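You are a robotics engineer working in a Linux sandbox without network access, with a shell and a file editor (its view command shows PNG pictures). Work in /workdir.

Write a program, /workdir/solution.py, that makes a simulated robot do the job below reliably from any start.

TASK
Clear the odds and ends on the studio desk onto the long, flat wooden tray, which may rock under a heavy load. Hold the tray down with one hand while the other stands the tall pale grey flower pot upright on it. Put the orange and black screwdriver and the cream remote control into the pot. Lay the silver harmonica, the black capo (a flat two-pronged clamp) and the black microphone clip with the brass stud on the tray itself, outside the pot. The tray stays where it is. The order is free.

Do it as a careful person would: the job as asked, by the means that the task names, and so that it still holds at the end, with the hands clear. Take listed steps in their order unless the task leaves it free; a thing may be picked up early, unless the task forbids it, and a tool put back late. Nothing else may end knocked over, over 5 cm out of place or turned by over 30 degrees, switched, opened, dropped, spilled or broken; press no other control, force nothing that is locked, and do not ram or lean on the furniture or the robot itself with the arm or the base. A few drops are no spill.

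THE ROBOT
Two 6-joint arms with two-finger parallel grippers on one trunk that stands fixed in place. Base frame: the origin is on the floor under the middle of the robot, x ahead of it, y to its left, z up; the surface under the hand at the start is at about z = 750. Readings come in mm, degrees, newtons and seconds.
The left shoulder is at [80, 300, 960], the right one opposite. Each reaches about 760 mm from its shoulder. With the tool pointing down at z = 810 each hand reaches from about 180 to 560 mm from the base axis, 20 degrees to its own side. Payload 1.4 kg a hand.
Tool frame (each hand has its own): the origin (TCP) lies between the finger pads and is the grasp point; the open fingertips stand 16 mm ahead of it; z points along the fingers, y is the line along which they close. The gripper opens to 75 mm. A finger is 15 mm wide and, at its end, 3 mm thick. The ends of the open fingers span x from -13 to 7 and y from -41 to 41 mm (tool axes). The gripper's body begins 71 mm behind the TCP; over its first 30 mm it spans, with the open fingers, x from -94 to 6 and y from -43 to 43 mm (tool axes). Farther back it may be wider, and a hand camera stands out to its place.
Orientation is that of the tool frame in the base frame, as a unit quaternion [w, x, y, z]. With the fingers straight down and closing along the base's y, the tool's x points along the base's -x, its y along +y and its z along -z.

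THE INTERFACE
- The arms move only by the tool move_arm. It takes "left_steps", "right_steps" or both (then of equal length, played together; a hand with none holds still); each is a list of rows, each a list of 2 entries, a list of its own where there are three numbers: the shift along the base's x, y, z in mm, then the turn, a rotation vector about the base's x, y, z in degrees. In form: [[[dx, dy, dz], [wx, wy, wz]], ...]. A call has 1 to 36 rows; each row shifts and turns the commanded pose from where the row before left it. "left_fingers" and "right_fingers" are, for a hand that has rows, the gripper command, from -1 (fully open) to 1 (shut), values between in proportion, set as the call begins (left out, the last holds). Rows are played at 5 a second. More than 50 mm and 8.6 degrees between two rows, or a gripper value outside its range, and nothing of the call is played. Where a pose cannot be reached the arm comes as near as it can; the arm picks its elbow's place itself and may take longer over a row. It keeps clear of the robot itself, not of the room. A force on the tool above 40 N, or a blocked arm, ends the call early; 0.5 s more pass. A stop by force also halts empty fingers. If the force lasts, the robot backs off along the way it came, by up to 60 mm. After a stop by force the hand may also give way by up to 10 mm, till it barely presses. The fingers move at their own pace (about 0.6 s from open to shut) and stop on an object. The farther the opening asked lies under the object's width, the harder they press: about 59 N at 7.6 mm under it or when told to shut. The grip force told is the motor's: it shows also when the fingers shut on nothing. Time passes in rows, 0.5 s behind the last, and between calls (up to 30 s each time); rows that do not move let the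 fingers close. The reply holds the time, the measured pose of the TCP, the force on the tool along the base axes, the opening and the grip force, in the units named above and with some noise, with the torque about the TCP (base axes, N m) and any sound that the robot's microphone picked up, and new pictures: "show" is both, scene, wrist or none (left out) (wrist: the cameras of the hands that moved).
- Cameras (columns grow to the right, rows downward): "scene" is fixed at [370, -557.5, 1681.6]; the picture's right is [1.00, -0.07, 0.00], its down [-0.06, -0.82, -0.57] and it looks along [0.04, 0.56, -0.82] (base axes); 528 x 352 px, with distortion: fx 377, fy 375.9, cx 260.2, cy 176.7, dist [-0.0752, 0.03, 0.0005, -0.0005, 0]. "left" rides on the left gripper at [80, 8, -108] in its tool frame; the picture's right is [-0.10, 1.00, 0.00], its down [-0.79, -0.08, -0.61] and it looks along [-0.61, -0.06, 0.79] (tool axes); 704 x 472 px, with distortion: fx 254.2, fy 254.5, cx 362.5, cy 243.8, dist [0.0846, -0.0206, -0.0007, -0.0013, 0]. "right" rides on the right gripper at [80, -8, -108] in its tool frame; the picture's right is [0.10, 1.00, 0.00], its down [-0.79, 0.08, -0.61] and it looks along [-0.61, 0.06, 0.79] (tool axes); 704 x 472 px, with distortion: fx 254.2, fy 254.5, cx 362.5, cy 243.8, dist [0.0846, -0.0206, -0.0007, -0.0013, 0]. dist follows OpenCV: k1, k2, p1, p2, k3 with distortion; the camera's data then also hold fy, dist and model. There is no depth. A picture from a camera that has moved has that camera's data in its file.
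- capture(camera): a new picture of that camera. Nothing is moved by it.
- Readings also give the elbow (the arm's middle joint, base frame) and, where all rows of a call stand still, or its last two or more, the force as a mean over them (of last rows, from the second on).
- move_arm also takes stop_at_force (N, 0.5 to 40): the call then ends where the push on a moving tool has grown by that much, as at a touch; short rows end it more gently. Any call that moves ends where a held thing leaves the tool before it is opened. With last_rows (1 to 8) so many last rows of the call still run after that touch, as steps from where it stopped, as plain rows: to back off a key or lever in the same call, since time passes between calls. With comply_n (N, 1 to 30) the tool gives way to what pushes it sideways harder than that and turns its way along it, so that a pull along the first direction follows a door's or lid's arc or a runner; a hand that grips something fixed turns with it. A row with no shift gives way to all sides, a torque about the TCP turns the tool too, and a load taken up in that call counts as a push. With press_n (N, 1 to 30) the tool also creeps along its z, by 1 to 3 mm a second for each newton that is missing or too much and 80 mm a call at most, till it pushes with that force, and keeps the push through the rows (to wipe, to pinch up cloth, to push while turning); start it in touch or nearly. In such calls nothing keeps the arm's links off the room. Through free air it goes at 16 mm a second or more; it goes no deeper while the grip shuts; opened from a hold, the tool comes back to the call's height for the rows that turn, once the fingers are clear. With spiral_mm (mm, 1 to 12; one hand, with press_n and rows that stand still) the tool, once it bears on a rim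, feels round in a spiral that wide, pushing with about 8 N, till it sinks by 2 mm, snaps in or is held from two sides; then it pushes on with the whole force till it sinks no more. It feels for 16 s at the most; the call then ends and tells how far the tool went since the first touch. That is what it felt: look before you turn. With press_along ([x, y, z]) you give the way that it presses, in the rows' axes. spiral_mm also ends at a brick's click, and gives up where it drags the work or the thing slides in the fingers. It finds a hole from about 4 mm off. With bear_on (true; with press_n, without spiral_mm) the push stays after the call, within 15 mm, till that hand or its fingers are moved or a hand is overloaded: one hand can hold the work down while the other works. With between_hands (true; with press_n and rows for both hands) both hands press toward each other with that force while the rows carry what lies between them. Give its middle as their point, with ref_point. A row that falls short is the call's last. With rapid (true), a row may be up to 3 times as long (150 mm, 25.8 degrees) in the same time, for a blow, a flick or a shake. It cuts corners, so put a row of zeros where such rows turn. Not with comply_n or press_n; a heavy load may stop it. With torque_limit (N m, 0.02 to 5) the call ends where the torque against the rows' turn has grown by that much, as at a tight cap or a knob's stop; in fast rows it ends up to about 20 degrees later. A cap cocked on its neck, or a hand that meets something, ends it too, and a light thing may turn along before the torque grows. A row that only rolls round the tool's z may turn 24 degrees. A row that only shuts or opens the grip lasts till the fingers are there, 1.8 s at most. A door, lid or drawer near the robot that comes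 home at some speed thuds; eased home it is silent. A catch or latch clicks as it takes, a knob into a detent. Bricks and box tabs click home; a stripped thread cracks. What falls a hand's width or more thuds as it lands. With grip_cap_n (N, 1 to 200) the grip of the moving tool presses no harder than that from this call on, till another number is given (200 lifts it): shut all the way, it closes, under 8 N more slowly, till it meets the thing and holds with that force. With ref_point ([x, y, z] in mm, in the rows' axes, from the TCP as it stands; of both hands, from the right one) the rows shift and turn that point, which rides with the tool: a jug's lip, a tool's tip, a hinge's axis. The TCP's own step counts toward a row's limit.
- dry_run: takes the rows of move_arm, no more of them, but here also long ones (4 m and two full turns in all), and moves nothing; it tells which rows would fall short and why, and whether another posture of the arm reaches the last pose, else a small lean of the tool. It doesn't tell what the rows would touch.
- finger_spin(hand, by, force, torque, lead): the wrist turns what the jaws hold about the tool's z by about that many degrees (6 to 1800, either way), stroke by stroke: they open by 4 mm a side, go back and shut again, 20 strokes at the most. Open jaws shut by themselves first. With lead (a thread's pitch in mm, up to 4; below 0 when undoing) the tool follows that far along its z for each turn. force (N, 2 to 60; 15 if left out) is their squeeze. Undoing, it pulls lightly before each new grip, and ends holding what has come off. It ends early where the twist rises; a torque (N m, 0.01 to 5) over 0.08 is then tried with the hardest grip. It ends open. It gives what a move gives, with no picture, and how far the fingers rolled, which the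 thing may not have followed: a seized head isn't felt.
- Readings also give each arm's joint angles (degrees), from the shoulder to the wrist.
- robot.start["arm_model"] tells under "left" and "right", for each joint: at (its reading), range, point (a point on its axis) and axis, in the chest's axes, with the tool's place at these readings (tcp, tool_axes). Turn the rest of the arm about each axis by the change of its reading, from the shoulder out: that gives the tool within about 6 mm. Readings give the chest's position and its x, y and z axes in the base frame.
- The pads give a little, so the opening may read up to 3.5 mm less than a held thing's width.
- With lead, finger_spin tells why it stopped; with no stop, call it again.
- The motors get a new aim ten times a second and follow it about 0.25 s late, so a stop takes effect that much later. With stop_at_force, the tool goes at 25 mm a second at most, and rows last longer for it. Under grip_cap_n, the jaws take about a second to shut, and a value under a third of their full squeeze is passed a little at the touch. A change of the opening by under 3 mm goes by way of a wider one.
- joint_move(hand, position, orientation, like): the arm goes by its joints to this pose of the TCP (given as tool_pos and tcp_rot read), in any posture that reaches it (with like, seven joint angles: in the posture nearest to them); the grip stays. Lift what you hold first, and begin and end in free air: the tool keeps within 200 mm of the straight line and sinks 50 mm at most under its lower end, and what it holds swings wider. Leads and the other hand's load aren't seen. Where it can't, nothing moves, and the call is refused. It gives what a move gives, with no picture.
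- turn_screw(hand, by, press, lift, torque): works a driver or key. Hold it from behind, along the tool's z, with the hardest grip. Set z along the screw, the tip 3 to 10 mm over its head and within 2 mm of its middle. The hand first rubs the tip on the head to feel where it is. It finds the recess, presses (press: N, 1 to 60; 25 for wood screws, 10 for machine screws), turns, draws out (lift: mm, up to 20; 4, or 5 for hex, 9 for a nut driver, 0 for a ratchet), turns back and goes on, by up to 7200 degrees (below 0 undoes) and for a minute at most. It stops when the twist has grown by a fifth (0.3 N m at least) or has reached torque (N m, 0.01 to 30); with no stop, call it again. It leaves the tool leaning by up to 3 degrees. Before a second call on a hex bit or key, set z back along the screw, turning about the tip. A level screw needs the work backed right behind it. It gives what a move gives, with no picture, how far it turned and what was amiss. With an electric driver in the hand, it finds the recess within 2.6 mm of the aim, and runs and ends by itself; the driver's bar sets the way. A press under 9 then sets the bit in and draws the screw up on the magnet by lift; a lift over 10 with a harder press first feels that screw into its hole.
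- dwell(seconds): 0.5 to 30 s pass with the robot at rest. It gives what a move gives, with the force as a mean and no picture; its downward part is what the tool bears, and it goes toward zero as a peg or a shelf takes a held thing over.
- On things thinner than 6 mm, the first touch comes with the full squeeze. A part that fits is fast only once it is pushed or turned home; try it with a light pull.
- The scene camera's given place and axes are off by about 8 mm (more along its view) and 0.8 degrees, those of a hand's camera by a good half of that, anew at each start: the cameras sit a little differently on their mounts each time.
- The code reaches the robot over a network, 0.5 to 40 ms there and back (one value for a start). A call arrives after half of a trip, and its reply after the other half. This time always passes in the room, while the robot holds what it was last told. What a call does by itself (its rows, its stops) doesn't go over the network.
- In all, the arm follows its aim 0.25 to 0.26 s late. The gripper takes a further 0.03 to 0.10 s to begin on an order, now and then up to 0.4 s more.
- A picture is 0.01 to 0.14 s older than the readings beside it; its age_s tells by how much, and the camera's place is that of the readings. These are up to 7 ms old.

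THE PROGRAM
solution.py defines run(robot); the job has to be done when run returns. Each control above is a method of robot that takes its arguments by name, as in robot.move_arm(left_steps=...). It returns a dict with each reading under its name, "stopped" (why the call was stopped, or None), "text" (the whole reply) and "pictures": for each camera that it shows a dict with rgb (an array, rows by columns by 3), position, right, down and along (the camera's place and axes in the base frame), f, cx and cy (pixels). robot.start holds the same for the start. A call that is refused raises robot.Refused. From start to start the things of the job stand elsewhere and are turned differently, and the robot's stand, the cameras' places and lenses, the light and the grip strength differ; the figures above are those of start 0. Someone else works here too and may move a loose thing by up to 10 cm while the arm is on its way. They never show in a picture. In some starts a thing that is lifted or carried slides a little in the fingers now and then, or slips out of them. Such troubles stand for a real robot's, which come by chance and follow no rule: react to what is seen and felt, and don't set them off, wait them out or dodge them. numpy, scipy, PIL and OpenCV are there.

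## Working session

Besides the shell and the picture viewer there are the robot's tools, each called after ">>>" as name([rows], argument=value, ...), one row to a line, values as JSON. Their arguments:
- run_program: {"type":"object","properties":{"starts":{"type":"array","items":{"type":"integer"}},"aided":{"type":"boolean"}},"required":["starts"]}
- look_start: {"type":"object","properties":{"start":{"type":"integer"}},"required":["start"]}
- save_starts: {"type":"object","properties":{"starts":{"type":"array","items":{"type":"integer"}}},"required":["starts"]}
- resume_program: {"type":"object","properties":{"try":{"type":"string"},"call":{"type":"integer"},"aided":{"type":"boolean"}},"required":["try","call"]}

Start 0 reads:
time_s: 0.0
left_tool_pos: [396.3, 303.0, 887.8]
left_tcp_rot: [-0.002, 0.0, 1.0, 0.003]
left_ft_force: [0.1, 0.2, 0.2]
left_wrist_torque: [0.02, 0.0, 0.0]
left_width: 75.2
left_grasp_force: 0.0
left_joint angles: [-0.3, 26.6, 0.0, 92.8, 60.7, 90.4, -0.2]
left_elbow: [196.3, 295.8, 1195.2]
right_tool_pos: [398.2, -297.6, 884.2]
right_tcp_rot: [0.002, -0.004, 1.0, 0.004]
right_ft_force: [-0.5, 0.1, 0.1]
right_wrist_torque: [0.02, -0.03, 0.05]
right_width: 74.9
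right_grasp_force: 0.2
right_joint angles: [0.3, 26.8, 0.0, 93.3, 59.7, 89.6, -0.2]
right_elbow: [198.3, -300.0, 1197.8]
chest position: [0.1, 0.2, 960.1]
chest axes: [[1.0, 0.0, 0.0], [0.0, 1.0, 0.0], [0.0, 0.0, 1.0]]
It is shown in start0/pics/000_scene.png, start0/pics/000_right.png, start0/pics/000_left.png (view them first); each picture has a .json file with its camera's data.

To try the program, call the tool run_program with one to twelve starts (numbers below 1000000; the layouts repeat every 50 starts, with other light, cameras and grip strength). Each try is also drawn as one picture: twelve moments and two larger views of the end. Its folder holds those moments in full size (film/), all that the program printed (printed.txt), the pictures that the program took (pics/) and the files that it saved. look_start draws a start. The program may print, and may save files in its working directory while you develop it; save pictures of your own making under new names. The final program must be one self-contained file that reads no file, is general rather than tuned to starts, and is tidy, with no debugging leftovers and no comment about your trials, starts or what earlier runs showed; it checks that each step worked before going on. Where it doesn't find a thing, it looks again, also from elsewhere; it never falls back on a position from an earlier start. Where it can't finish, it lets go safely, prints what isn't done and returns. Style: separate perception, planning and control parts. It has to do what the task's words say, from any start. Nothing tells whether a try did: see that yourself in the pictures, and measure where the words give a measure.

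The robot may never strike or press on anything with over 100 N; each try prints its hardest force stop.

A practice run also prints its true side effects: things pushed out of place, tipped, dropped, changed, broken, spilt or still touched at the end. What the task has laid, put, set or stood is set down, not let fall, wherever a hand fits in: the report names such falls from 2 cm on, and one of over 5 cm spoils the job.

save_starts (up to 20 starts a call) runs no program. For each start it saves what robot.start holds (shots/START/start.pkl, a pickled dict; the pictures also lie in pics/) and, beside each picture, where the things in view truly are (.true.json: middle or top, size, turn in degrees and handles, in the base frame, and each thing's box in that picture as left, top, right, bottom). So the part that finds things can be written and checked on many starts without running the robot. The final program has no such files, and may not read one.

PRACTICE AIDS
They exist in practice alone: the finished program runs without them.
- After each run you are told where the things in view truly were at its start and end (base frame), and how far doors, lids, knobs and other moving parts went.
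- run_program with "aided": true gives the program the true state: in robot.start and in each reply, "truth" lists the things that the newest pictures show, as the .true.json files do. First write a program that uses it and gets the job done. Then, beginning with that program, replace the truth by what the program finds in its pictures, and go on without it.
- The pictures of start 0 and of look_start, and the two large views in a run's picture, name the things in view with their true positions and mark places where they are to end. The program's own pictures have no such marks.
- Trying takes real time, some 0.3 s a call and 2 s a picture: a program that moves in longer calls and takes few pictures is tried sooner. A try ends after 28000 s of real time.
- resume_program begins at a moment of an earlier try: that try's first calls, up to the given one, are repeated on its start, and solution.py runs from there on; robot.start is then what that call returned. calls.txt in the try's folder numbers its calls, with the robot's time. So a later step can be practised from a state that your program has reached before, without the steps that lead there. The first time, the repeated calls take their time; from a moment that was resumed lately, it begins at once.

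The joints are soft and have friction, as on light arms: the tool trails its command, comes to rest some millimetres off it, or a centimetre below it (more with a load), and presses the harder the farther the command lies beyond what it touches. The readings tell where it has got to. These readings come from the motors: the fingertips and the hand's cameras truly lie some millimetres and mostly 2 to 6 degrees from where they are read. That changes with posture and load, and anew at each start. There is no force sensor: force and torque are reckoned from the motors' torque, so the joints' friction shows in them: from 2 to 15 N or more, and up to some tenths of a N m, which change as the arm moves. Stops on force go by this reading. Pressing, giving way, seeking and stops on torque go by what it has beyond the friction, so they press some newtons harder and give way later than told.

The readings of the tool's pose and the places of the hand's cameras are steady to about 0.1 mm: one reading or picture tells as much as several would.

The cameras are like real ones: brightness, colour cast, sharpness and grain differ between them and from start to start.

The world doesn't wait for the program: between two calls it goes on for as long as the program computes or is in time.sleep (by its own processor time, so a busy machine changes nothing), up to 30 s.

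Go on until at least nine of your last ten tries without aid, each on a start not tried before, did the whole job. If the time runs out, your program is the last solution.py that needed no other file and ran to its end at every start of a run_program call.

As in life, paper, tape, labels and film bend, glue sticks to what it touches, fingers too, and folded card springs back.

```bash
cd /workdir; ls -laR . | head -50; nproc; free -g; python3 -c "import numpy, scipy, cv2, PIL; print(numpy.__version__, scipy.__version__, cv2.__version__, PIL.__version__)"; python3 --version; pip list 2>/dev/null
```

```text
.:
total 16
drwxr-xr-x  4 agent agent 4096 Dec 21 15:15 .
drwxr-xr-x 22 root  root  4096 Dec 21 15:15 ..
drwxr-xr-x  2 agent agent 4096 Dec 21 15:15 pics
drwxr-xr-x  3 agent agent 4096 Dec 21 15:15 start0

./pics:
total 8
drwxr-xr-x 2 agent agent 4096 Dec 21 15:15 .
drwxr-xr-x 4 agent agent 4096 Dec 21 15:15 ..

./start0:
total 12
drwxr-xr-x 3 agent agent 4096 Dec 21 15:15 .
drwxr-xr-x 4 agent agent 4096 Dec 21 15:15 ..
drwxr-xr-x 2 agent agent 4096 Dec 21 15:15 pics

./start0/pics:
total 1140
drwxr-xr-x 2 agent agent   4096 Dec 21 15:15 .
drwxr-xr-x 3 agent agent   4096 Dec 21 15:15 ..
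-rw-r--r-- 1 agent agent    275 Jan  1  1970 000_left.json
-rw-r--r-- 1 agent agent 438769 Jan  1  1970 000_left.png
-rw-r--r-- 1 agent agent    275 Jan  1  1970 000_right.json
-rw-r--r-- 1 agent agent 387202 Jan  1  1970 000_right.png
-rw-r--r-- 1 agent agent    274 Jan  1  1970 000_scene.json
-rw-r--r-- 1 agent agent 311508 Jan  1  1970 000_scene.png
2
               total        used        free      shared  buff/cache   available
Mem:               3           0           3           0           0           3
Swap:              0           0           0
2.3.5 1.16.1 4.12.0 12.3.0
Python 3.13.15
```

View /workdir/start0/pics/000_scene.png

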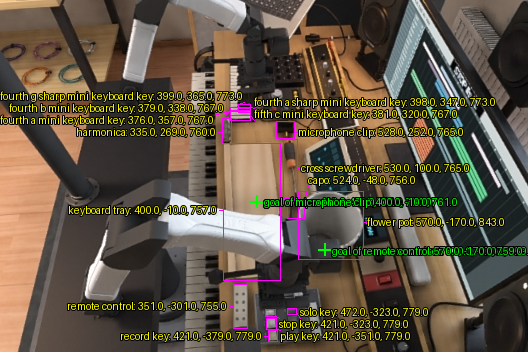

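View /workdir/start0/pics/000_right.png

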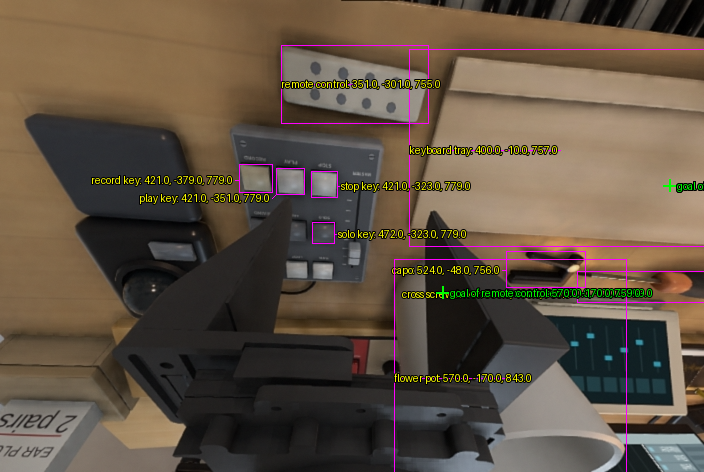

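View /workdir/start0/pics/000_left.png

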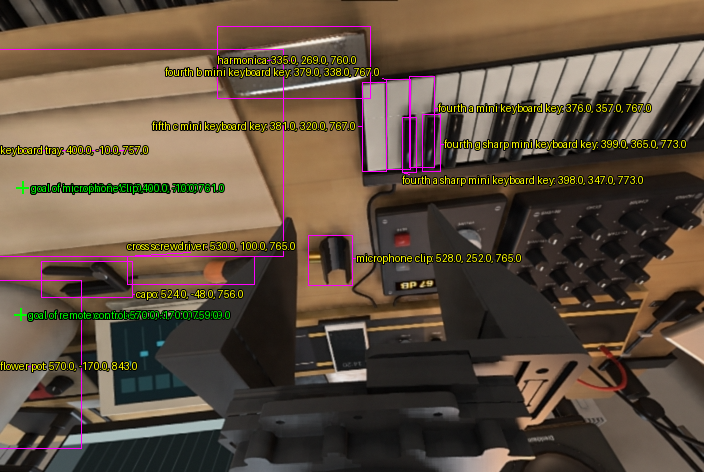

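>>> save_starts(starts=[0,1,2,3,4,5,6,7,8,9,10,11,12,13,14,15,16,17,18,19])

```text
shots/0: start.pkl, pics/000_scene.true.json, pics/000_right.true.json, pics/000_left.true.json
shots/1: start.pkl, pics/000_scene.true.json, pics/000_right.true.json, pics/000_left.true.json
shots/2: start.pkl, pics/000_scene.true.json, pics/000_right.true.json, pics/000_left.true.json
shots/3: start.pkl, pics/000_scene.true.json, pics/000_right.true.json, pics/000_left.true.json
shots/4: start.pkl, pics/000_scene.true.json, pics/000_right.true.json, pics/000_left.true.json
shots/5: start.pkl, pics/000_scene.true.json, pics/000_right.true.json, pics/000_left.true.json
shots/6: start.pkl, pics/000_scene.true.json, pics/000_right.true.json, pics/000_left.true.json
shots/7: start.pkl, pics/000_scene.true.json, pics/000_right.true.json, pics/000_left.true.json
shots/8: start.pkl, pics/000_scene.true.json, pics/000_right.true.json, pics/000_left.true.json
shots/9: start.pkl, pics/000_scene.true.json, pics/000_right.true.json, pics/000_left.true.json
shots/10: start.pkl, pics/000_scene.true.json, pics/000_right.true.json, pics/000_left.true.json
shots/11: start.pkl, pics/000_scene.true.json, pics/000_right.true.json, pics/000_left.true.json
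shots/12: start.pkl, pics/000_scene.true.json, pics/000_right.true.json, pics/000_left.true.json
shots/13: start.pkl, pics/000_scene.true.json, pics/000_right.true.json, pics/000_left.true.json
shots/14: start.pkl, pics/000_scene.true.json, pics/000_right.true.json, pics/000_left.true.json
shots/15: start.pkl, pics/000_scene.true.json, pics/000_right.true.json, pics/000_left.true.json
shots/16: start.pkl, pics/000_scene.true.json, pics/000_right.true.json, pics/000_left.true.json
shots/17: start.pkl, pics/000_scene.true.json, pics/000_right.true.json, pics/000_left.true.json
shots/18: start.pkl, pics/000_scene.true.json, pics/000_right.true.json, pics/000_left.true.json
shots/19: start.pkl, pics/000_scene.true.json, pics/000_right.true.json, pics/000_left.true.json
```

```bash
cd /workdir; cat start0/pics/*.json; ls -R shots | head -30
```

```text
{"position": [317.6, 309.9, 996.1], "right": [0.0973, 0.9953, 0.006], "down": [0.7888, -0.0808, 0.6093], "along": [0.6069, -0.0546, -0.7928], "f": 254.2, "cx": 362.5, "cy": 243.8, "fy": 254.5, "dist": [0.0846, -0.0206, -0.0007, -0.0013, 0], "model": "radial", "age_s": 0.121}{"position": [318.1, -306.3, 992.0], "right": [-0.1062, 0.9944, 0.0051], "down": [0.784, 0.0805, 0.6155], "along": [0.6116, 0.0694, -0.7881], "f": 254.2, "cx": 362.5, "cy": 243.8, "fy": 254.5, "dist": [0.0846, -0.0206, -0.0007, -0.0013, 0], "model": "radial", "age_s": 0.113}{"position": [370.0, -557.5, 1681.6], "right": [0.9974, -0.0714, 0.0], "down": [-0.0589, -0.8225, -0.5658], "along": [0.0404, 0.5643, -0.8246], "f": 377.0, "cx": 260.2, "cy": 176.7, "fy": 375.9, "dist": [-0.0752, 0.03, 0.0005, -0.0005, 0], "model": "radial", "age_s": 0.105}shots:
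0
1
10
11
12
13
14
15
16
17
18
19
2
3
4
5
6
7
8
9

shots/0:
pics
start.pkl

shots/0/pics:
000_left.json
000_left.png
000_left.true.json
```

>>> save_starts(starts=[20,21,22,23,24,25,26,27,28,29,30,31,32,33,34,35,36,37,38,39])

```text
shots/20: start.pkl, pics/000_scene.true.json, pics/000_right.true.json, pics/000_left.true.json
shots/21: start.pkl, pics/000_scene.true.json, pics/000_right.true.json, pics/000_left.true.json
shots/22: start.pkl, pics/000_scene.true.json, pics/000_right.true.json, pics/000_left.true.json
shots/23: start.pkl, pics/000_scene.true.json, pics/000_right.true.json, pics/000_left.true.json
shots/24: start.pkl, pics/000_scene.true.json, pics/000_right.true.json, pics/000_left.true.json
shots/25: start.pkl, pics/000_scene.true.json, pics/000_right.true.json, pics/000_left.true.json
shots/26: start.pkl, pics/000_scene.true.json, pics/000_right.true.json, pics/000_left.true.json
shots/27: start.pkl, pics/000_scene.true.json, pics/000_right.true.json, pics/000_left.true.json
shots/28: start.pkl, pics/000_scene.true.json, pics/000_right.true.json, pics/000_left.true.json
shots/29: start.pkl, pics/000_scene.true.json, pics/000_right.true.json, pics/000_left.true.json
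shots/30: start.pkl, pics/000_scene.true.json, pics/000_right.true.json, pics/000_left.true.json
shots/31: start.pkl, pics/000_scene.true.json, pics/000_right.true.json, pics/000_left.true.json
shots/32: start.pkl, pics/000_scene.true.json, pics/000_right.true.json, pics/000_left.true.json
shots/33: start.pkl, pics/000_scene.true.json, pics/000_right.true.json, pics/000_left.true.json
shots/34: start.pkl, pics/000_scene.true.json, pics/000_right.true.json, pics/000_left.true.json
shots/35: start.pkl, pics/000_scene.true.json, pics/000_right.true.json, pics/000_left.true.json
shots/36: start.pkl, pics/000_scene.true.json, pics/000_right.true.json, pics/000_left.true.json
shots/37: start.pkl, pics/000_scene.true.json, pics/000_right.true.json, pics/000_left.true.json
shots/38: start.pkl, pics/000_scene.true.json, pics/000_right.true.json, pics/000_left.true.json
shots/39: start.pkl, pics/000_scene.true.json, pics/000_right.true.json, pics/000_left.true.json
```

```bash
cd /workdir; cat shots/0/pics/000_scene.true.json; echo; python3 -c "
import pickle
d=pickle.load(open('shots/0/start.pkl','rb'))
for k,v in d.items():
    if k=='pictures':
        for c,p in v.items(): print(c,{a:(b if a!='rgb' else b.shape) for a,b in p.items()})
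    else: print(k,repr(v))
"
```

```text
{"time_s": 0.0, "things": [{"name": "capo", "centre": [524.0, -48.0, 756.0], "size": [73.0, 52.0, 12.0], "yaw": -90.0, "tilt": 0, "foot_top_z": [750.0, 762.0], "box": [287, 200, 304, 218]}, {"name": "keyboard tray", "centre": [400.0, -10.0, 757.0], "size": [440.0, 150.0, 14.0], "yaw": -90.0, "tilt": 0, "foot_top_z": [750.0, 764.0], "box": [223, 143, 280, 280]}, {"name": "flower pot", "centre": [570.0, -170.0, 843.0], "size": [148.0, 144.0, 185.0], "yaw": -90.0, "tilt": 0, "foot_top_z": [750.0, 935.0], "box": [298, 191, 363, 259]}, {"name": "cross screwdriver", "centre": [530.0, 100.0, 765.0], "size": [204.0, 34.0, 31.0], "yaw": -90.0, "tilt": 0, "foot_top_z": [750.0, 781.0], "handles": [[530.0, 156.0, 765.0]], "box": [283, 139, 297, 198]}, {"name": "remote control", "centre": [351.0, -301.0, 755.0], "size": [34.0, 110.0, 11.0], "yaw": -3.0, "tilt": 0, "foot_top_z": [750.0, 761.0], "box": [233, 284, 247, 328]}, {"name": "harmonica", "centre": [335.0, 269.0, 760.0], "size": [102.0, 28.0, 21.0], "yaw": -90.0, "tilt": 0, "foot_top_z": [750.0, 771.0], "box": [222, 118, 231, 143]}, {"name": "microphone clip", "centre": [528.0, 252.0, 765.0], "size": [52.0, 55.0, 30.0], "yaw": -96.0, "tilt": 0, "foot_top_z": [750.0, 780.0], "box": [276, 121, 294, 138]}, {"name": "stop key", "centre": [421.0, -323.0, 779.0], "handles": [[421.0, -323.0, 781.0]], "moves": "slides", "axis": [0.0, 0.0, -1.0], "now": -0.0, "shut_open": [0.0, 3.0], "box": [265, 309, 275, 316]}, {"name": "play key", "centre": [421.0, -351.0, 779.0], "handles": [[421.0, -351.0, 781.0]], "moves": "slides", "axis": [0.0, 0.0, -1.0], "now": -0.0, "shut_open": [0.0, 3.0], "box": [266, 318, 276, 329]}, {"name": "fifth c mini keyboard key", "centre": [381.0, 320.0, 767.0], "handles":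 [[362.0, 321.0, 769.0]], "moves": "turns", "axis": [-0.03, -1.0, 0.0], "pivot": [438.0, 318.0, 761.0], "now": -0.0, "shut_open": [0.0, 3.0], "box": [230, 115, 250, 120]}, {"name": "fourth a sharp mini keyboard key", "centre": [398.0, 347.0, 773.0], "handles": [[382.0, 347.0, 778.0]], "moves": "turns", "axis": [-0.03, -1.0, 0.0], "pivot": [439.0, 345.0, 761.0], "now": -0.0, "shut_open": [0.0, 3.0], "box": [238, 107, 250, 112]}, {"name": "fourth b mini keyboard key", "centre": [379.0, 338.0, 767.0], "handles": [[363.0, 339.0, 769.0]], "moves": "turns", "axis": [-0.03, -1.0, 0.0], "pivot": [438.0, 336.0, 761.0], "now": -0.0, "shut_open": [0.0, 3.0], "box": [230, 110, 250, 115]}, {"name": "fourth g sharp mini keyboard key", "centre": [399.0, 365.0, 773.0], "handles": [[383.0, 365.0, 778.0]], "moves": "turns", "axis": [-0.03, -1.0, 0.0], "pivot": [439.0, 363.0, 761.0], "now": -0.0, "shut_open": [0.0, 3.0], "box": [238, 104, 250, 108]}, {"name": "solo key", "centre": [472.0, -323.0, 779.0], "handles": [[472.0, -323.0, 781.0]], "moves": "slides", "axis": [0.0, 0.0, -1.0], "now": -0.0, "shut_open": [0.0, 3.0], "box": [287, 308, 296, 314]}, {"name": "fourth a mini keyboard key", "centre": [376.0, 357.0, 767.0], "handles": [[364.0, 357.0, 769.0]], "moves": "turns", "axis": [-0.03, -1.0, 0.0], "pivot": [439.0, 354.0, 761.0], "now": -0.0, "shut_open": [0.0, 3.0], "box": [230, 107, 238, 111]}, {"name": "record key", "centre": [421.0, -379.0, 779.0], "handles": [[421.0, -379.0, 781.0]], "moves": "slides", "axis": [0.0, 0.0, -1.0], "now": -0.0, "shut_open": [0.0, 3.0], "box": [268, 330, 277, 341]}]}
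stopped None
text 'time_s: 0.0\nleft_tool_pos: [396.3, 303.0, 887.8]\nleft_tcp_rot: [-0.002, 0.0, 1.0, 0.003]\nleft_ft_force: [0.1, 0.2, 0.2]\nleft_wrist_torque: [0.02, 0.0, 0.0]\nleft_width: 75.2\nleft_grasp_force: 0.0\nleft_joint angles: [-0.3, 26.6, 0.0, 92.8, 60.7, 90.4, -0.2]\nleft_elbow: [196.3, 295.8, 1195.2]\nright_tool_pos: [398.2, -297.6, 884.2]\nright_tcp_rot: [0.002, -0.004, 1.0, 0.004]\nright_ft_force: [-0.5, 0.1, 0.1]\nright_wrist_torque: [0.02, -0.03, 0.05]\nright_width: 74.9\nright_grasp_force: 0.2\nright_joint angles: [0.3, 26.8, 0.0, 93.3, 59.7, 89.6, -0.2]\nright_elbow: [198.3, -300.0, 1197.8]\nchest position: [0.1, 0.2, 960.1]\nchest axes: [[1.0, 0.0, 0.0], [0.0, 1.0, 0.0], [0.0, 0.0, 1.0]]'
time_s 0.0
left_tool_pos [396.3, 303.0, 887.8]
left_tcp_rot [-0.002, 0.0, 1.0, 0.003]
left_ft_force [0.1, 0.2, 0.2]
left_wrist_torque [0.02, 0.0, 0.0]
left_width 75.2
left_grasp_force 0.0
left_joint angles [-0.3, 26.6, 0.0, 92.8, 60.7, 90.4, -0.2]
left_elbow [196.3, 295.8, 1195.2]
right_tool_pos [398.2, -297.6, 884.2]
right_tcp_rot [0.002, -0.004, 1.0, 0.004]
right_ft_force [-0.5, 0.1, 0.1]
right_wrist_torque [0.02, -0.03, 0.05]
right_width 74.9
right_grasp_force 0.2
right_joint angles [0.3, 26.8, 0.0, 93.3, 59.7, 89.6, -0.2]
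right_elbow [198.3, -300.0, 1197.8]
chest position [0.1, 0.2, 960.1]
chest axes [[1.0, 0.0, 0.0], [0.0, 1.0, 0.0], [0.0, 0.0, 1.0]]
scene {'position': array([ 370. , -557.5, 1681.6]), 'right': array([ 0.9974, -0.0714,  0.    ]), 'down': array([-0.0589, -0.8225, -0.5658]), 'along': array([ 0.0404,  0.5643, -0.8246]), 'f': 377.0, 'cx': 260.2, 'cy': 176.7, 'fy': 375.9, 'dist': array([-0.0752,  0.03  ,  0.0005, -0.0005,  0.    ]), 'model': 'radial', 'age_s': 0.105, 'rgb': (352, 528, 3)}
right {'position': array([ 318.1, -306.3,  992. ]), 'right': array([-0.1062,  0.9944,  0.0051]), 'down': array([0.784 , 0.0805, 0.6155]), 'along': array([ 0.6116,  0.0694, -0.7881]), 'f': 254.2, 'cx': 362.5, 'cy': 243.8, 'fy': 254.5, 'dist': array([ 0.0846, -0.0206, -0.0007, -0.0013,  0.    ]), 'model': 'radial', 'age_s': 0.113, 'rgb': (472, 704, 3)}
left {'position': array([317.6, 309.9, 996.1]), 'right': array([0.0973, 0.9953, 0.006 ]), 'down': array([ 0.7888, -0.0808,  0.6093]), 'along': array([ 0.6069, -0.0546, -0.7928]), 'f': 254.2, 'cx': 362.5, 'cy': 243.8, 'fy': 254.5, 'dist': array([ 0.0846, -0.0206, -0.0007, -0.0013,  0.    ]), 'model': 'radial', 'age_s': 0.121, 'rgb': (472, 704, 3)}
arm_model {'left': {'at': [-0.26, 26.58, 0.0, 92.85, 60.73, 90.42, -0.23], 'range': [[-148.0, 173.0], [-88.0, 118.0], [0.0, 0.0], [2.0, 175.0], [-88.0, 88.0], [2.0, 178.0], [-118.0, 118.0]], 'point': [[60.0, 300.0, -40.9], [80.0, 300.1, 0.0], [80.0, 300.1, 0.0], [198.1, 300.6, 236.1], [441.0, 301.7, 168.0], [480.3, 301.9, 93.9], [440.7, 302.0, 58.7]], 'axis': [[0.0, 0.0, -1.0], [-0.0045, 1.0, 0.0], [0.0, 0.0, 0.0], [-0.0045, 1.0, 0.0], [-0.0045, 1.0, 0.0], [1.0, 0.0045, -0.0027], [0.0027, -0.0073, 1.0]], 'slides': [False, False, False, False, False, False, False], 'tcp': [396.3, 302.9, -72.2], 'tool_axes':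 [[-1.0, -0.0006, 0.0027], [-0.0005, 1.0, 0.0073], [-0.0027, 0.0073, -1.0]]}, 'right': {'at': [0.29, 26.8, 0.0, 93.29, 59.67, 89.63, -0.24], 'range': [[-148.0, 173.0], [-88.0, 118.0], [0.0, 0.0], [2.0, 175.0], [-88.0, 88.0], [2.0, 178.0], [-118.0, 118.0]], 'point': [[60.0, -300.0, -40.9], [80.0, -299.9, 0.0], [80.0, -299.9, 0.0], [199.0, -299.3, 235.6], [441.1, -298.1, 164.8], [480.9, -297.9, 90.9], [441.6, -297.9, 55.5]], 'axis': [[0.0, 0.0, 1.0], [-0.005, 1.0, 0.0], [0.0, 0.0, 0.0], [-0.005, 1.0, 0.0], [-0.005, 1.0, 0.0], [-1.0, -0.005, -0.0043], [0.0043, 0.0065, -1.0]], 'slides': [False, False, False, False, False, False, False], 'tcp': [398.1, -297.4, -75.7], 'tool_axes': [[-1.0, -0.0092, -0.0043], [-0.0092, 0.9999, 0.0065], [0.0043, 0.0065, -1.0]]}}
```

>>> save_starts(starts=[40,41,42,43,44,45,46,47,48,49])

```text
shots/40: start.pkl, pics/000_scene.true.json, pics/000_right.true.json, pics/000_left.true.json
shots/41: start.pkl, pics/000_scene.true.json, pics/000_right.true.json, pics/000_left.true.json
shots/42: start.pkl, pics/000_scene.true.json, pics/000_right.true.json, pics/000_left.true.json
shots/43: start.pkl, pics/000_scene.true.json, pics/000_right.true.json, pics/000_left.true.json
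shots/44: start.pkl, pics/000_scene.true.json, pics/000_right.true.json, pics/000_left.true.json
shots/45: start.pkl, pics/000_scene.true.json, pics/000_right.true.json, pics/000_left.true.json
shots/46: start.pkl, pics/000_scene.true.json, pics/000_right.true.json, pics/000_left.true.json
shots/47: start.pkl, pics/000_scene.true.json, pics/000_right.true.json, pics/000_left.true.json
shots/48: start.pkl, pics/000_scene.true.json, pics/000_right.true.json, pics/000_left.true.json
shots/49: start.pkl, pics/000_scene.true.json, pics/000_right.true.json, pics/000_left.true.json
```

```bash
cd /workdir; mkdir -p dev; cat > dev/lst.py <<'E'
import json,glob,pickle
for s in range(50):
    th={}
    for c in ['scene','left','right']:
        try: j=json.load(open(f'shots/{s}/pics/000_{c}.true.json'))
        except: continue
        for t in j['things']: th[t['name']]=t
    print(s, ' | '.join(f"{n[:6]} {[int(x) for x in t['centre']]} {int(t['yaw'])}" for n,t in sorted(th.items()) if 'size' in t))
    if s<8: print('    ',[(n,t['size']) for n,t in sorted(th.items()) if 'size' in t])
E
python3 dev/lst.py
```

```text
0 capo [524, -48, 756] -90 | cross  [530, 100, 765] -90 | flower [570, -170, 843] -90 | harmon [335, 269, 760] -90 | keyboa [400, -10, 757] -90 | microp [528, 252, 765] -96 | remote [351, -301, 755] -3
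     [('capo', [73.0, 52.0, 12.0]), ('cross screwdriver', [204.0, 34.0, 31.0]), ('flower pot', [148.0, 144.0, 185.0]), ('harmonica', [102.0, 28.0, 21.0]), ('keyboard tray', [440.0, 150.0, 14.0]), ('microphone clip', [52.0, 55.0, 30.0]), ('remote control', [34.0, 110.0, 11.0])]
1 capo [574, -98, 756] -90 | cross  [580, 50, 765] -90 | flower [620, -220, 843] -90 | harmon [389, 202, 760] 162 | keyboa [450, -60, 757] -90 | microp [500, 202, 765] -90 | remote [374, -350, 755] 170
     [('capo', [73.0, 52.0, 12.0]), ('cross screwdriver', [204.0, 34.0, 31.0]), ('flower pot', [148.0, 144.0, 185.0]), ('harmonica', [102.0, 28.0, 21.0]), ('keyboard tray', [440.0, 150.0, 14.0]), ('microphone clip', [52.0, 55.0, 30.0]), ('remote control', [34.0, 110.0, 11.0])]
2 capo [524, 2, 756] -90 | cross  [530, 150, 765] -90 | flower [570, -120, 843] -90 | harmon [354, 311, 760] -174 | keyboa [400, 40, 757] -90 | microp [459, 309, 765] 179 | remote [328, -377, 755] -171 | transp [465, -285, 763] -90
     [('capo', [73.0, 52.0, 12.0]), ('cross screwdriver', [204.0, 34.0, 31.0]), ('flower pot', [148.0, 144.0, 185.0]), ('harmonica', [102.0, 28.0, 21.0]), ('keyboard tray', [440.0, 150.0, 14.0]), ('microphone clip', [52.0, 55.0, 30.0]), ('remote control', [34.0, 110.0, 11.0]), ('transport controller', [122.0, 160.0, 26.0])]
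3 capo [574, -48, 756] -90 | cross  [587, 115, 765] 87 | flower [620, -170, 843] -90 | harmon [385, 269, 760] -90 | keyboa [450, -10, 757] -90 | microp [500, 252, 765] -90 | remote [387, -307, 755] 3
     [('capo', [73.0, 52.0, 12.0]), ('cross screwdriver', [204.0, 34.0, 31.0]), ('flower pot', [148.0, 144.0, 185.0]), ('harmonica', [102.0, 28.0, 21.0]), ('keyboard tray', [440.0, 150.0, 14.0]), ('microphone clip', [52.0, 55.0, 30.0]), ('remote control', [34.0, 110.0, 11.0])]
4 capo [624, 2, 756] -90 | cross  [630, 150, 765] -90 | flower [670, -120, 843] -90 | harmon [448, 293, 760] 178 | keyboa [500, 40, 757] -90 | microp [550, 302, 765] -90 | remote [450, -255, 755] 4
     [('capo', [73.0, 52.0, 12.0]), ('cross screwdriver', [204.0, 34.0, 31.0]), ('flower pot', [148.0, 144.0, 185.0]), ('harmonica', [102.0, 28.0, 21.0]), ('keyboard tray', [440.0, 150.0, 14.0]), ('microphone clip', [52.0, 55.0, 30.0]), ('remote control', [34.0, 110.0, 11.0])]
5 capo [574, -48, 756] -90 | cross  [580, 100, 765] -90 | flower [620, -170, 843] -90 | harmon [385, 269, 760] -90 | keyboa [450, -10, 757] -90 | microp [500, 252, 765] -90 | remote [378, -395, 755] 6
     [('capo', [73.0, 52.0, 12.0]), ('cross screwdriver', [204.0, 34.0, 31.0]), ('flower pot', [148.0, 144.0, 185.0]), ('harmonica', [102.0, 28.0, 21.0]), ('keyboard tray', [440.0, 150.0, 14.0]), ('microphone clip', [52.0, 55.0, 30.0]), ('remote control', [34.0, 110.0, 11.0])]
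6 capo [574, -98, 756] -90 | cross  [577, 56, 765] -87 | flower [620, -220, 843] -90 | harmon [385, 219, 760] -90 | keyboa [450, -60, 757] -90 | microp [500, 202, 765] -90 | remote [386, -351, 755] 164
     [('capo', [73.0, 52.0, 12.0]), ('cross screwdriver', [204.0, 34.0, 31.0]), ('flower pot', [148.0, 144.0, 185.0]), ('harmonica', [102.0, 28.0, 21.0]), ('keyboard tray', [440.0, 150.0, 14.0]), ('microphone clip', [52.0, 55.0, 30.0]), ('remote control', [34.0, 110.0, 11.0])]
7 capo [574, -98, 756] -90 | cross  [580, 50, 765] -90 | flower [619, -233, 843] -88 | harmon [385, 219, 760] -90 | keyboa [450, -60, 757] -90 | microp [591, 209, 765] -132 | remote [372, -380, 755] 169
     [('capo', [73.0, 52.0, 12.0]), ('cross screwdriver', [204.0, 34.0, 31.0]), ('flower pot', [148.0, 144.0, 185.0]), ('harmonica', [102.0, 28.0, 21.0]), ('keyboard tray', [440.0, 150.0, 14.0]), ('microphone clip', [52.0, 55.0, 30.0]), ('remote control', [34.0, 110.0, 11.0])]
8 capo [574, -98, 756] -90 | cross  [580, 50, 765] -90 | flower [620, -220, 843] -90 | harmon [385, 219, 760] -90 | keyboa [450, -60, 757] -90 | microp [606, 211, 765] 143 | remote [379, -391, 755] 153
9 capo [524, -48, 756] -90 | cross  [528, 144, 765] 89 | flower [570, -170, 843] -90 | harmon [335, 269, 760] -90 | keyboa [400, -10, 757] -90 | microp [450, 252, 765] -90 | remote [335, -315, 755] 0
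10 capo [574, -48, 756] -90 | cross  [580, 100, 765] -90 | flower [620, -170, 843] -90 | harmon [367, 341, 760] -93 | keyboa [450, -10, 757] -90 | microp [500, 252, 765] -90 | remote [385, -315, 755] 0
11 capo [624, -48, 756] -90 | cross  [624, 106, 765] -88 | flower [670, -170, 843] -90 | harmon [435, 269, 760] -90 | keyboa [500, -10, 757] -90 | microp [550, 252, 765] -90 | remote [448, -345, 755] -174
12 capo [624, -48, 756] -90 | cross  [630, 100, 765] -90 | flower [670, -170, 843] -90 | harmon [435, 269, 760] -90 | keyboa [500, -10, 757] -90 | microp [568, 263, 765] 179 | remote [434, -413, 755] 25
13 capo [574, -98, 756] -90 | cross  [574, 98, 765] -88 | flower [620, -220, 843] -90 | harmon [402, 204, 760] 161 | keyboa [450, -60, 757] -90 | microp [500, 202, 765] -90 | remote [373, -428, 755] 1
14 capo [574, -98, 756] -90 | cross  [580, 50, 765] -90 | flower [620, -220, 843] -90 | harmon [385, 219, 760] -90 | keyboa [450, -60, 757] -90 | microp [500, 202, 765] -90 | remote [380, -366, 755] 27
15 capo [574, -48, 756] -90 | cross  [580, 100, 765] -90 | flower [620, -170, 843] -90 | harmon [385, 269, 760] -90 | keyboa [450, -10, 757] -90 | microp [511, 256, 765] 99 | remote [384, -356, 755] -177
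16 capo [574, -98, 756] -90 | cross  [580, 50, 765] -90 | flower [620, -220, 843] -90 | harmon [385, 219, 760] -90 | keyboa [450, -60, 757] -90 | microp [518, 214, 765] -90 | remote [382, -399, 755] -27
17 capo [524, -48, 756] -90 | cross  [530, 100, 765] -90 | flower [570, -170, 843] -90 | harmon [335, 269, 760] -90 | keyboa [400, -10, 757] -90 | microp [393, 257, 765] 82 | remote [335, -377, 755] -22
18 capo [524, -48, 756] -90 | cross  [530, 100, 765] -90 | flower [570, -170, 843] -90 | harmon [377, 262, 760] 16 | keyboa [400, -10, 757] -90 | microp [532, 250, 765] -174 | remote [335, -315, 755] 0
19 capo [524, -48, 756] -90 | cross  [530, 100, 765] -90 | flower [570, -170, 843] -90 | harmon [335, 269, 760] -90 | keyboa [400, -10, 757] -90 | microp [485, 250, 765] 94 | remote [326, -368, 755] 179
20 capo [574, 2, 756] -90 | cross  [580, 150, 765] -90 | flower [631, -123, 843] -91 | harmon [385, 319, 760] -90 | keyboa [450, 40, 757] -90 | microp [482, 304, 765] -83 | remote [380, -314, 755] 153
21 capo [624, -48, 756] -90 | cross  [630, 100, 765] -90 | flower [670, -170, 843] -90 | harmon [435, 269, 760] -90 | keyboa [500, -10, 757] -90 | microp [508, 251, 765] 1 | remote [435, -315, 755] 0
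22 capo [574, 2, 756] -90 | cross  [581, 198, 765] -89 | flower [620, -120, 843] -90 | harmon [385, 319, 760] -90 | keyboa [450, 40, 757] -90 | microp [450, 306, 765] -102 | remote [402, -268, 755] 179
23 capo [574, 2, 756] -90 | cross  [580, 150, 765] -90 | flower [620, -120, 843] -90 | harmon [393, 315, 760] 13 | keyboa [443, 38, 757] -88 | microp [500, 302, 765] -90 | remote [370, -260, 755] -179
24 capo [574, -48, 756] -90 | cross  [580, 100, 765] -90 | flower [620, -170, 843] -90 | harmon [385, 269, 760] -90 | keyboa [450, -10, 757] -90 | microp [597, 252, 765] -179 | remote [385, -315, 755] 0
25 capo [524, -98, 756] -90 | cross  [530, 50, 765] -90 | flower [570, -220, 843] -90 | harmon [335, 219, 760] -90 | keyboa [400, -60, 757] -90 | microp [406, 204, 765] 99 | remote [334, -376, 755] -15
26 capo [574, -48, 756] -90 | cross  [580, 100, 765] -90 | flower [614, -174, 843] 179 | harmon [403, 269, 760] -171 | keyboa [450, -10, 757] -90 | microp [500, 252, 765] -90 | remote [385, -315, 755] 0
27 capo [574, -98, 756] -90 | cross  [571, 62, 765] -84 | flower [620, -220, 843] -90 | harmon [404, 226, 760] -1 | keyboa [450, -60, 757] -90 | microp [500, 202, 765] -90 | remote [386, -405, 755] 165
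28 capo [574, -48, 756] -90 | cross  [580, 100, 765] -90 | flower [620, -170, 843] -90 | harmon [362, 348, 760] 90 | keyboa [450, -10, 757] -90 | microp [428, 257, 765] -89 | remote [385, -315, 755] 0
29 capo [624, -48, 756] -90 | cross  [630, 100, 765] -90 | flower [670, -170, 843] -90 | harmon [435, 269, 760] -90 | keyboa [500, -10, 757] -90 | microp [657, 258, 765] -55 | remote [435, -315, 755] 0
30 capo [574, -48, 756] -90 | cross  [580, 100, 765] -90 | flower [620, -170, 843] -90 | harmon [385, 269, 760] -90 | keyboa [450, -10, 757] -90 | microp [500, 252, 765] -90 | remote [382, -299, 755] -175
31 capo [574, 2, 756] -90 | cross  [580, 150, 765] -90 | flower [620, -120, 843] -90 | harmon [385, 319, 760] -90 | keyboa [450, 40, 757] -90 | microp [446, 306, 765] -95 | remote [378, -300, 755] -11
32 capo [574, -98, 756] -90 | cross  [580, 50, 765] -90 | flower [620, -220, 843] -90 | harmon [401, 206, 760] -13 | keyboa [450, -60, 757] -90 | microp [563, 212, 765] 62 | remote [376, -356, 755] -169
33 capo [574, -48, 756] -90 | cross  [571, 118, 765] 97 | flower [620, -170, 843] -90 | harmon [385, 269, 760] -90 | keyboa [450, -10, 757] -90 | microp [479, 261, 765] 174 | remote [384, -342, 755] -173
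34 capo [524, -48, 756] -90 | cross  [533, 127, 765] 93 | flower [570, -170, 843] -90 | harmon [354, 251, 760] 10 | keyboa [400, -10, 757] -90 | microp [450, 252, 765] -90 | remote [331, -305, 755] -168
35 capo [524, -48, 756] -90 | cross  [527, 132, 765] -84 | flower [570, -170, 843] -90 | harmon [335, 269, 760] -90 | keyboa [400, -10, 757] -90 | microp [450, 252, 765] -90 | remote [339, -375, 755] 163
36 capo [624, -98, 756] -90 | cross  [630, 50, 765] -90 | flower [670, -220, 843] -90 | harmon [435, 219, 760] -90 | keyboa [500, -60, 757] -90 | microp [640, 212, 765] 169 | remote [435, -365, 755] 0
37 capo [574, -48, 756] -90 | cross  [575, 130, 765] 93 | flower [620, -170, 843] -90 | harmon [390, 263, 760] -173 | keyboa [450, -10, 757] -90 | microp [500, 252, 765] -90 | remote [385, -315, 755] 0
38 capo [574, -48, 756] -90 | cross  [580, 100, 765] -90 | flower [631, -171, 843] -1 | harmon [385, 269, 760] -90 | keyboa [450, -10, 757] -90 | microp [514, 257, 765] 75 | remote [385, -356, 755] 3
39 capo [624, 2, 756] -90 | cross  [628, 215, 765] 94 | flower [670, -120, 843] -90 | harmon [435, 319, 760] -90 | keyboa [474, 16, 757] 95 | microp [520, 284, 765] -93 | remote [427, -310, 755] -159
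40 capo [574, -48, 756] -90 | cross  [580, 100, 765] -90 | flower [620, -170, 843] -90 | harmon [385, 269, 760] -90 | keyboa [450, -10, 757] -90 | microp [560, 260, 765] -172 | remote [376, -317, 755] -9
41 capo [524, 2, 756] -90 | cross  [530, 150, 765] -90 | flower [570, -120, 843] -90 | harmon [335, 319, 760] -90 | keyboa [400, 40, 757] -90 | microp [540, 313, 765] -96 | remote [331, -297, 755] 179 | transp [465, -285, 763] -90
42 capo [574, -98, 756] -90 | cross  [572, 63, 765] -100 | flower [620, -220, 843] -90 | harmon [385, 219, 760] -90 | keyboa [450, -60, 757] -90 | microp [562, 218, 765] -98 | remote [382, -390, 755] 2
43 capo [624, 2, 756] -90 | cross  [630, 150, 765] -90 | flower [670, -120, 843] -90 | harmon [435, 319, 760] -90 | keyboa [500, 40, 757] -90 | microp [621, 301, 765] 87 | remote [428, -341, 755] -14
44 capo [574, 2, 756] -90 | cross  [580, 150, 765] -90 | flower [620, -120, 843] -90 | harmon [408, 313, 760] 3 | keyboa [450, 40, 757] -90 | microp [622, 293, 773] 65 | remote [391, -312, 755] -13
45 capo [524, 2, 756] -90 | cross  [530, 150, 765] -90 | flower [570, -120, 843] -90 | harmon [353, 318, 760] -176 | keyboa [400, 40, 757] -90 | microp [523, 307, 765] 14 | remote [339, -254, 755] 4 | transp [465, -285, 763] -90
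46 capo [574, -98, 756] -90 | cross  [580, 50, 765] -90 | flower [620, -220, 843] -90 | harmon [388, 204, 760] -2 | keyboa [450, -60, 757] -90 | microp [500, 202, 765] -90 | remote [373, -411, 755] -172
47 capo [524, -48, 756] -90 | cross  [530, 100, 765] -90 | flower [570, -170, 843] -90 | harmon [335, 269, 760] -90 | keyboa [400, -10, 757] -90 | microp [530, 262, 765] 146 | remote [335, -315, 755] 0
48 capo [624, -48, 756] -90 | cross  [630, 100, 765] -90 | flower [670, -170, 843] -90 | harmon [435, 269, 760] -90 | keyboa [500, -10, 757] -90 | microp [676, 223, 765] -113 | remote [453, -404, 755] -1
49 capo [624, -48, 756] -90 | cross  [619, 132, 765] -90 | flower [670, -170, 843] -90 | harmon [435, 269, 760] -90 | keyboa [500, -10, 757] -90 | microp [536, 257, 765] -75 | remote [439, -330, 755] 164
```

```bash
cd /workdir; cat > dev/mont.py <<'E'
import pickle,sys,cv2,numpy as np
def L(s): return pickle.load(open(f'/workdir/shots/{s}/start.pkl','rb'))
if __name__=='__main__':
    for name,ss in [('a',range(0,6)),('b',range(6,12))]:
        ims=[cv2.resize(L(s)['pictures']['scene']['rgb'][60:352,150:420],None,fx=2.4,fy=2.4,interpolation=cv2.INTER_CUBIC) for s in ss]
        m=np.vstack([np.hstack(ims[:3]),np.hstack(ims[3:])])
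        cv2.imwrite(f'/workdir/pics/m_{name}.png',m[:,:,::-1])
    d=L(0)
    for c in ['scene','left','right']:
        cv2.imwrite(f'/workdir/pics/s0_{c}.png',cv2.resize(d['pictures'][c]['rgb'],None,fx=3 if c=='scene' else 2,fy=3 if c=='scene' else 2,interpolation=cv2.INTER_CUBIC)[:,:,::-1])
E
python3 dev/mont.py
```

```text
(no output)
```

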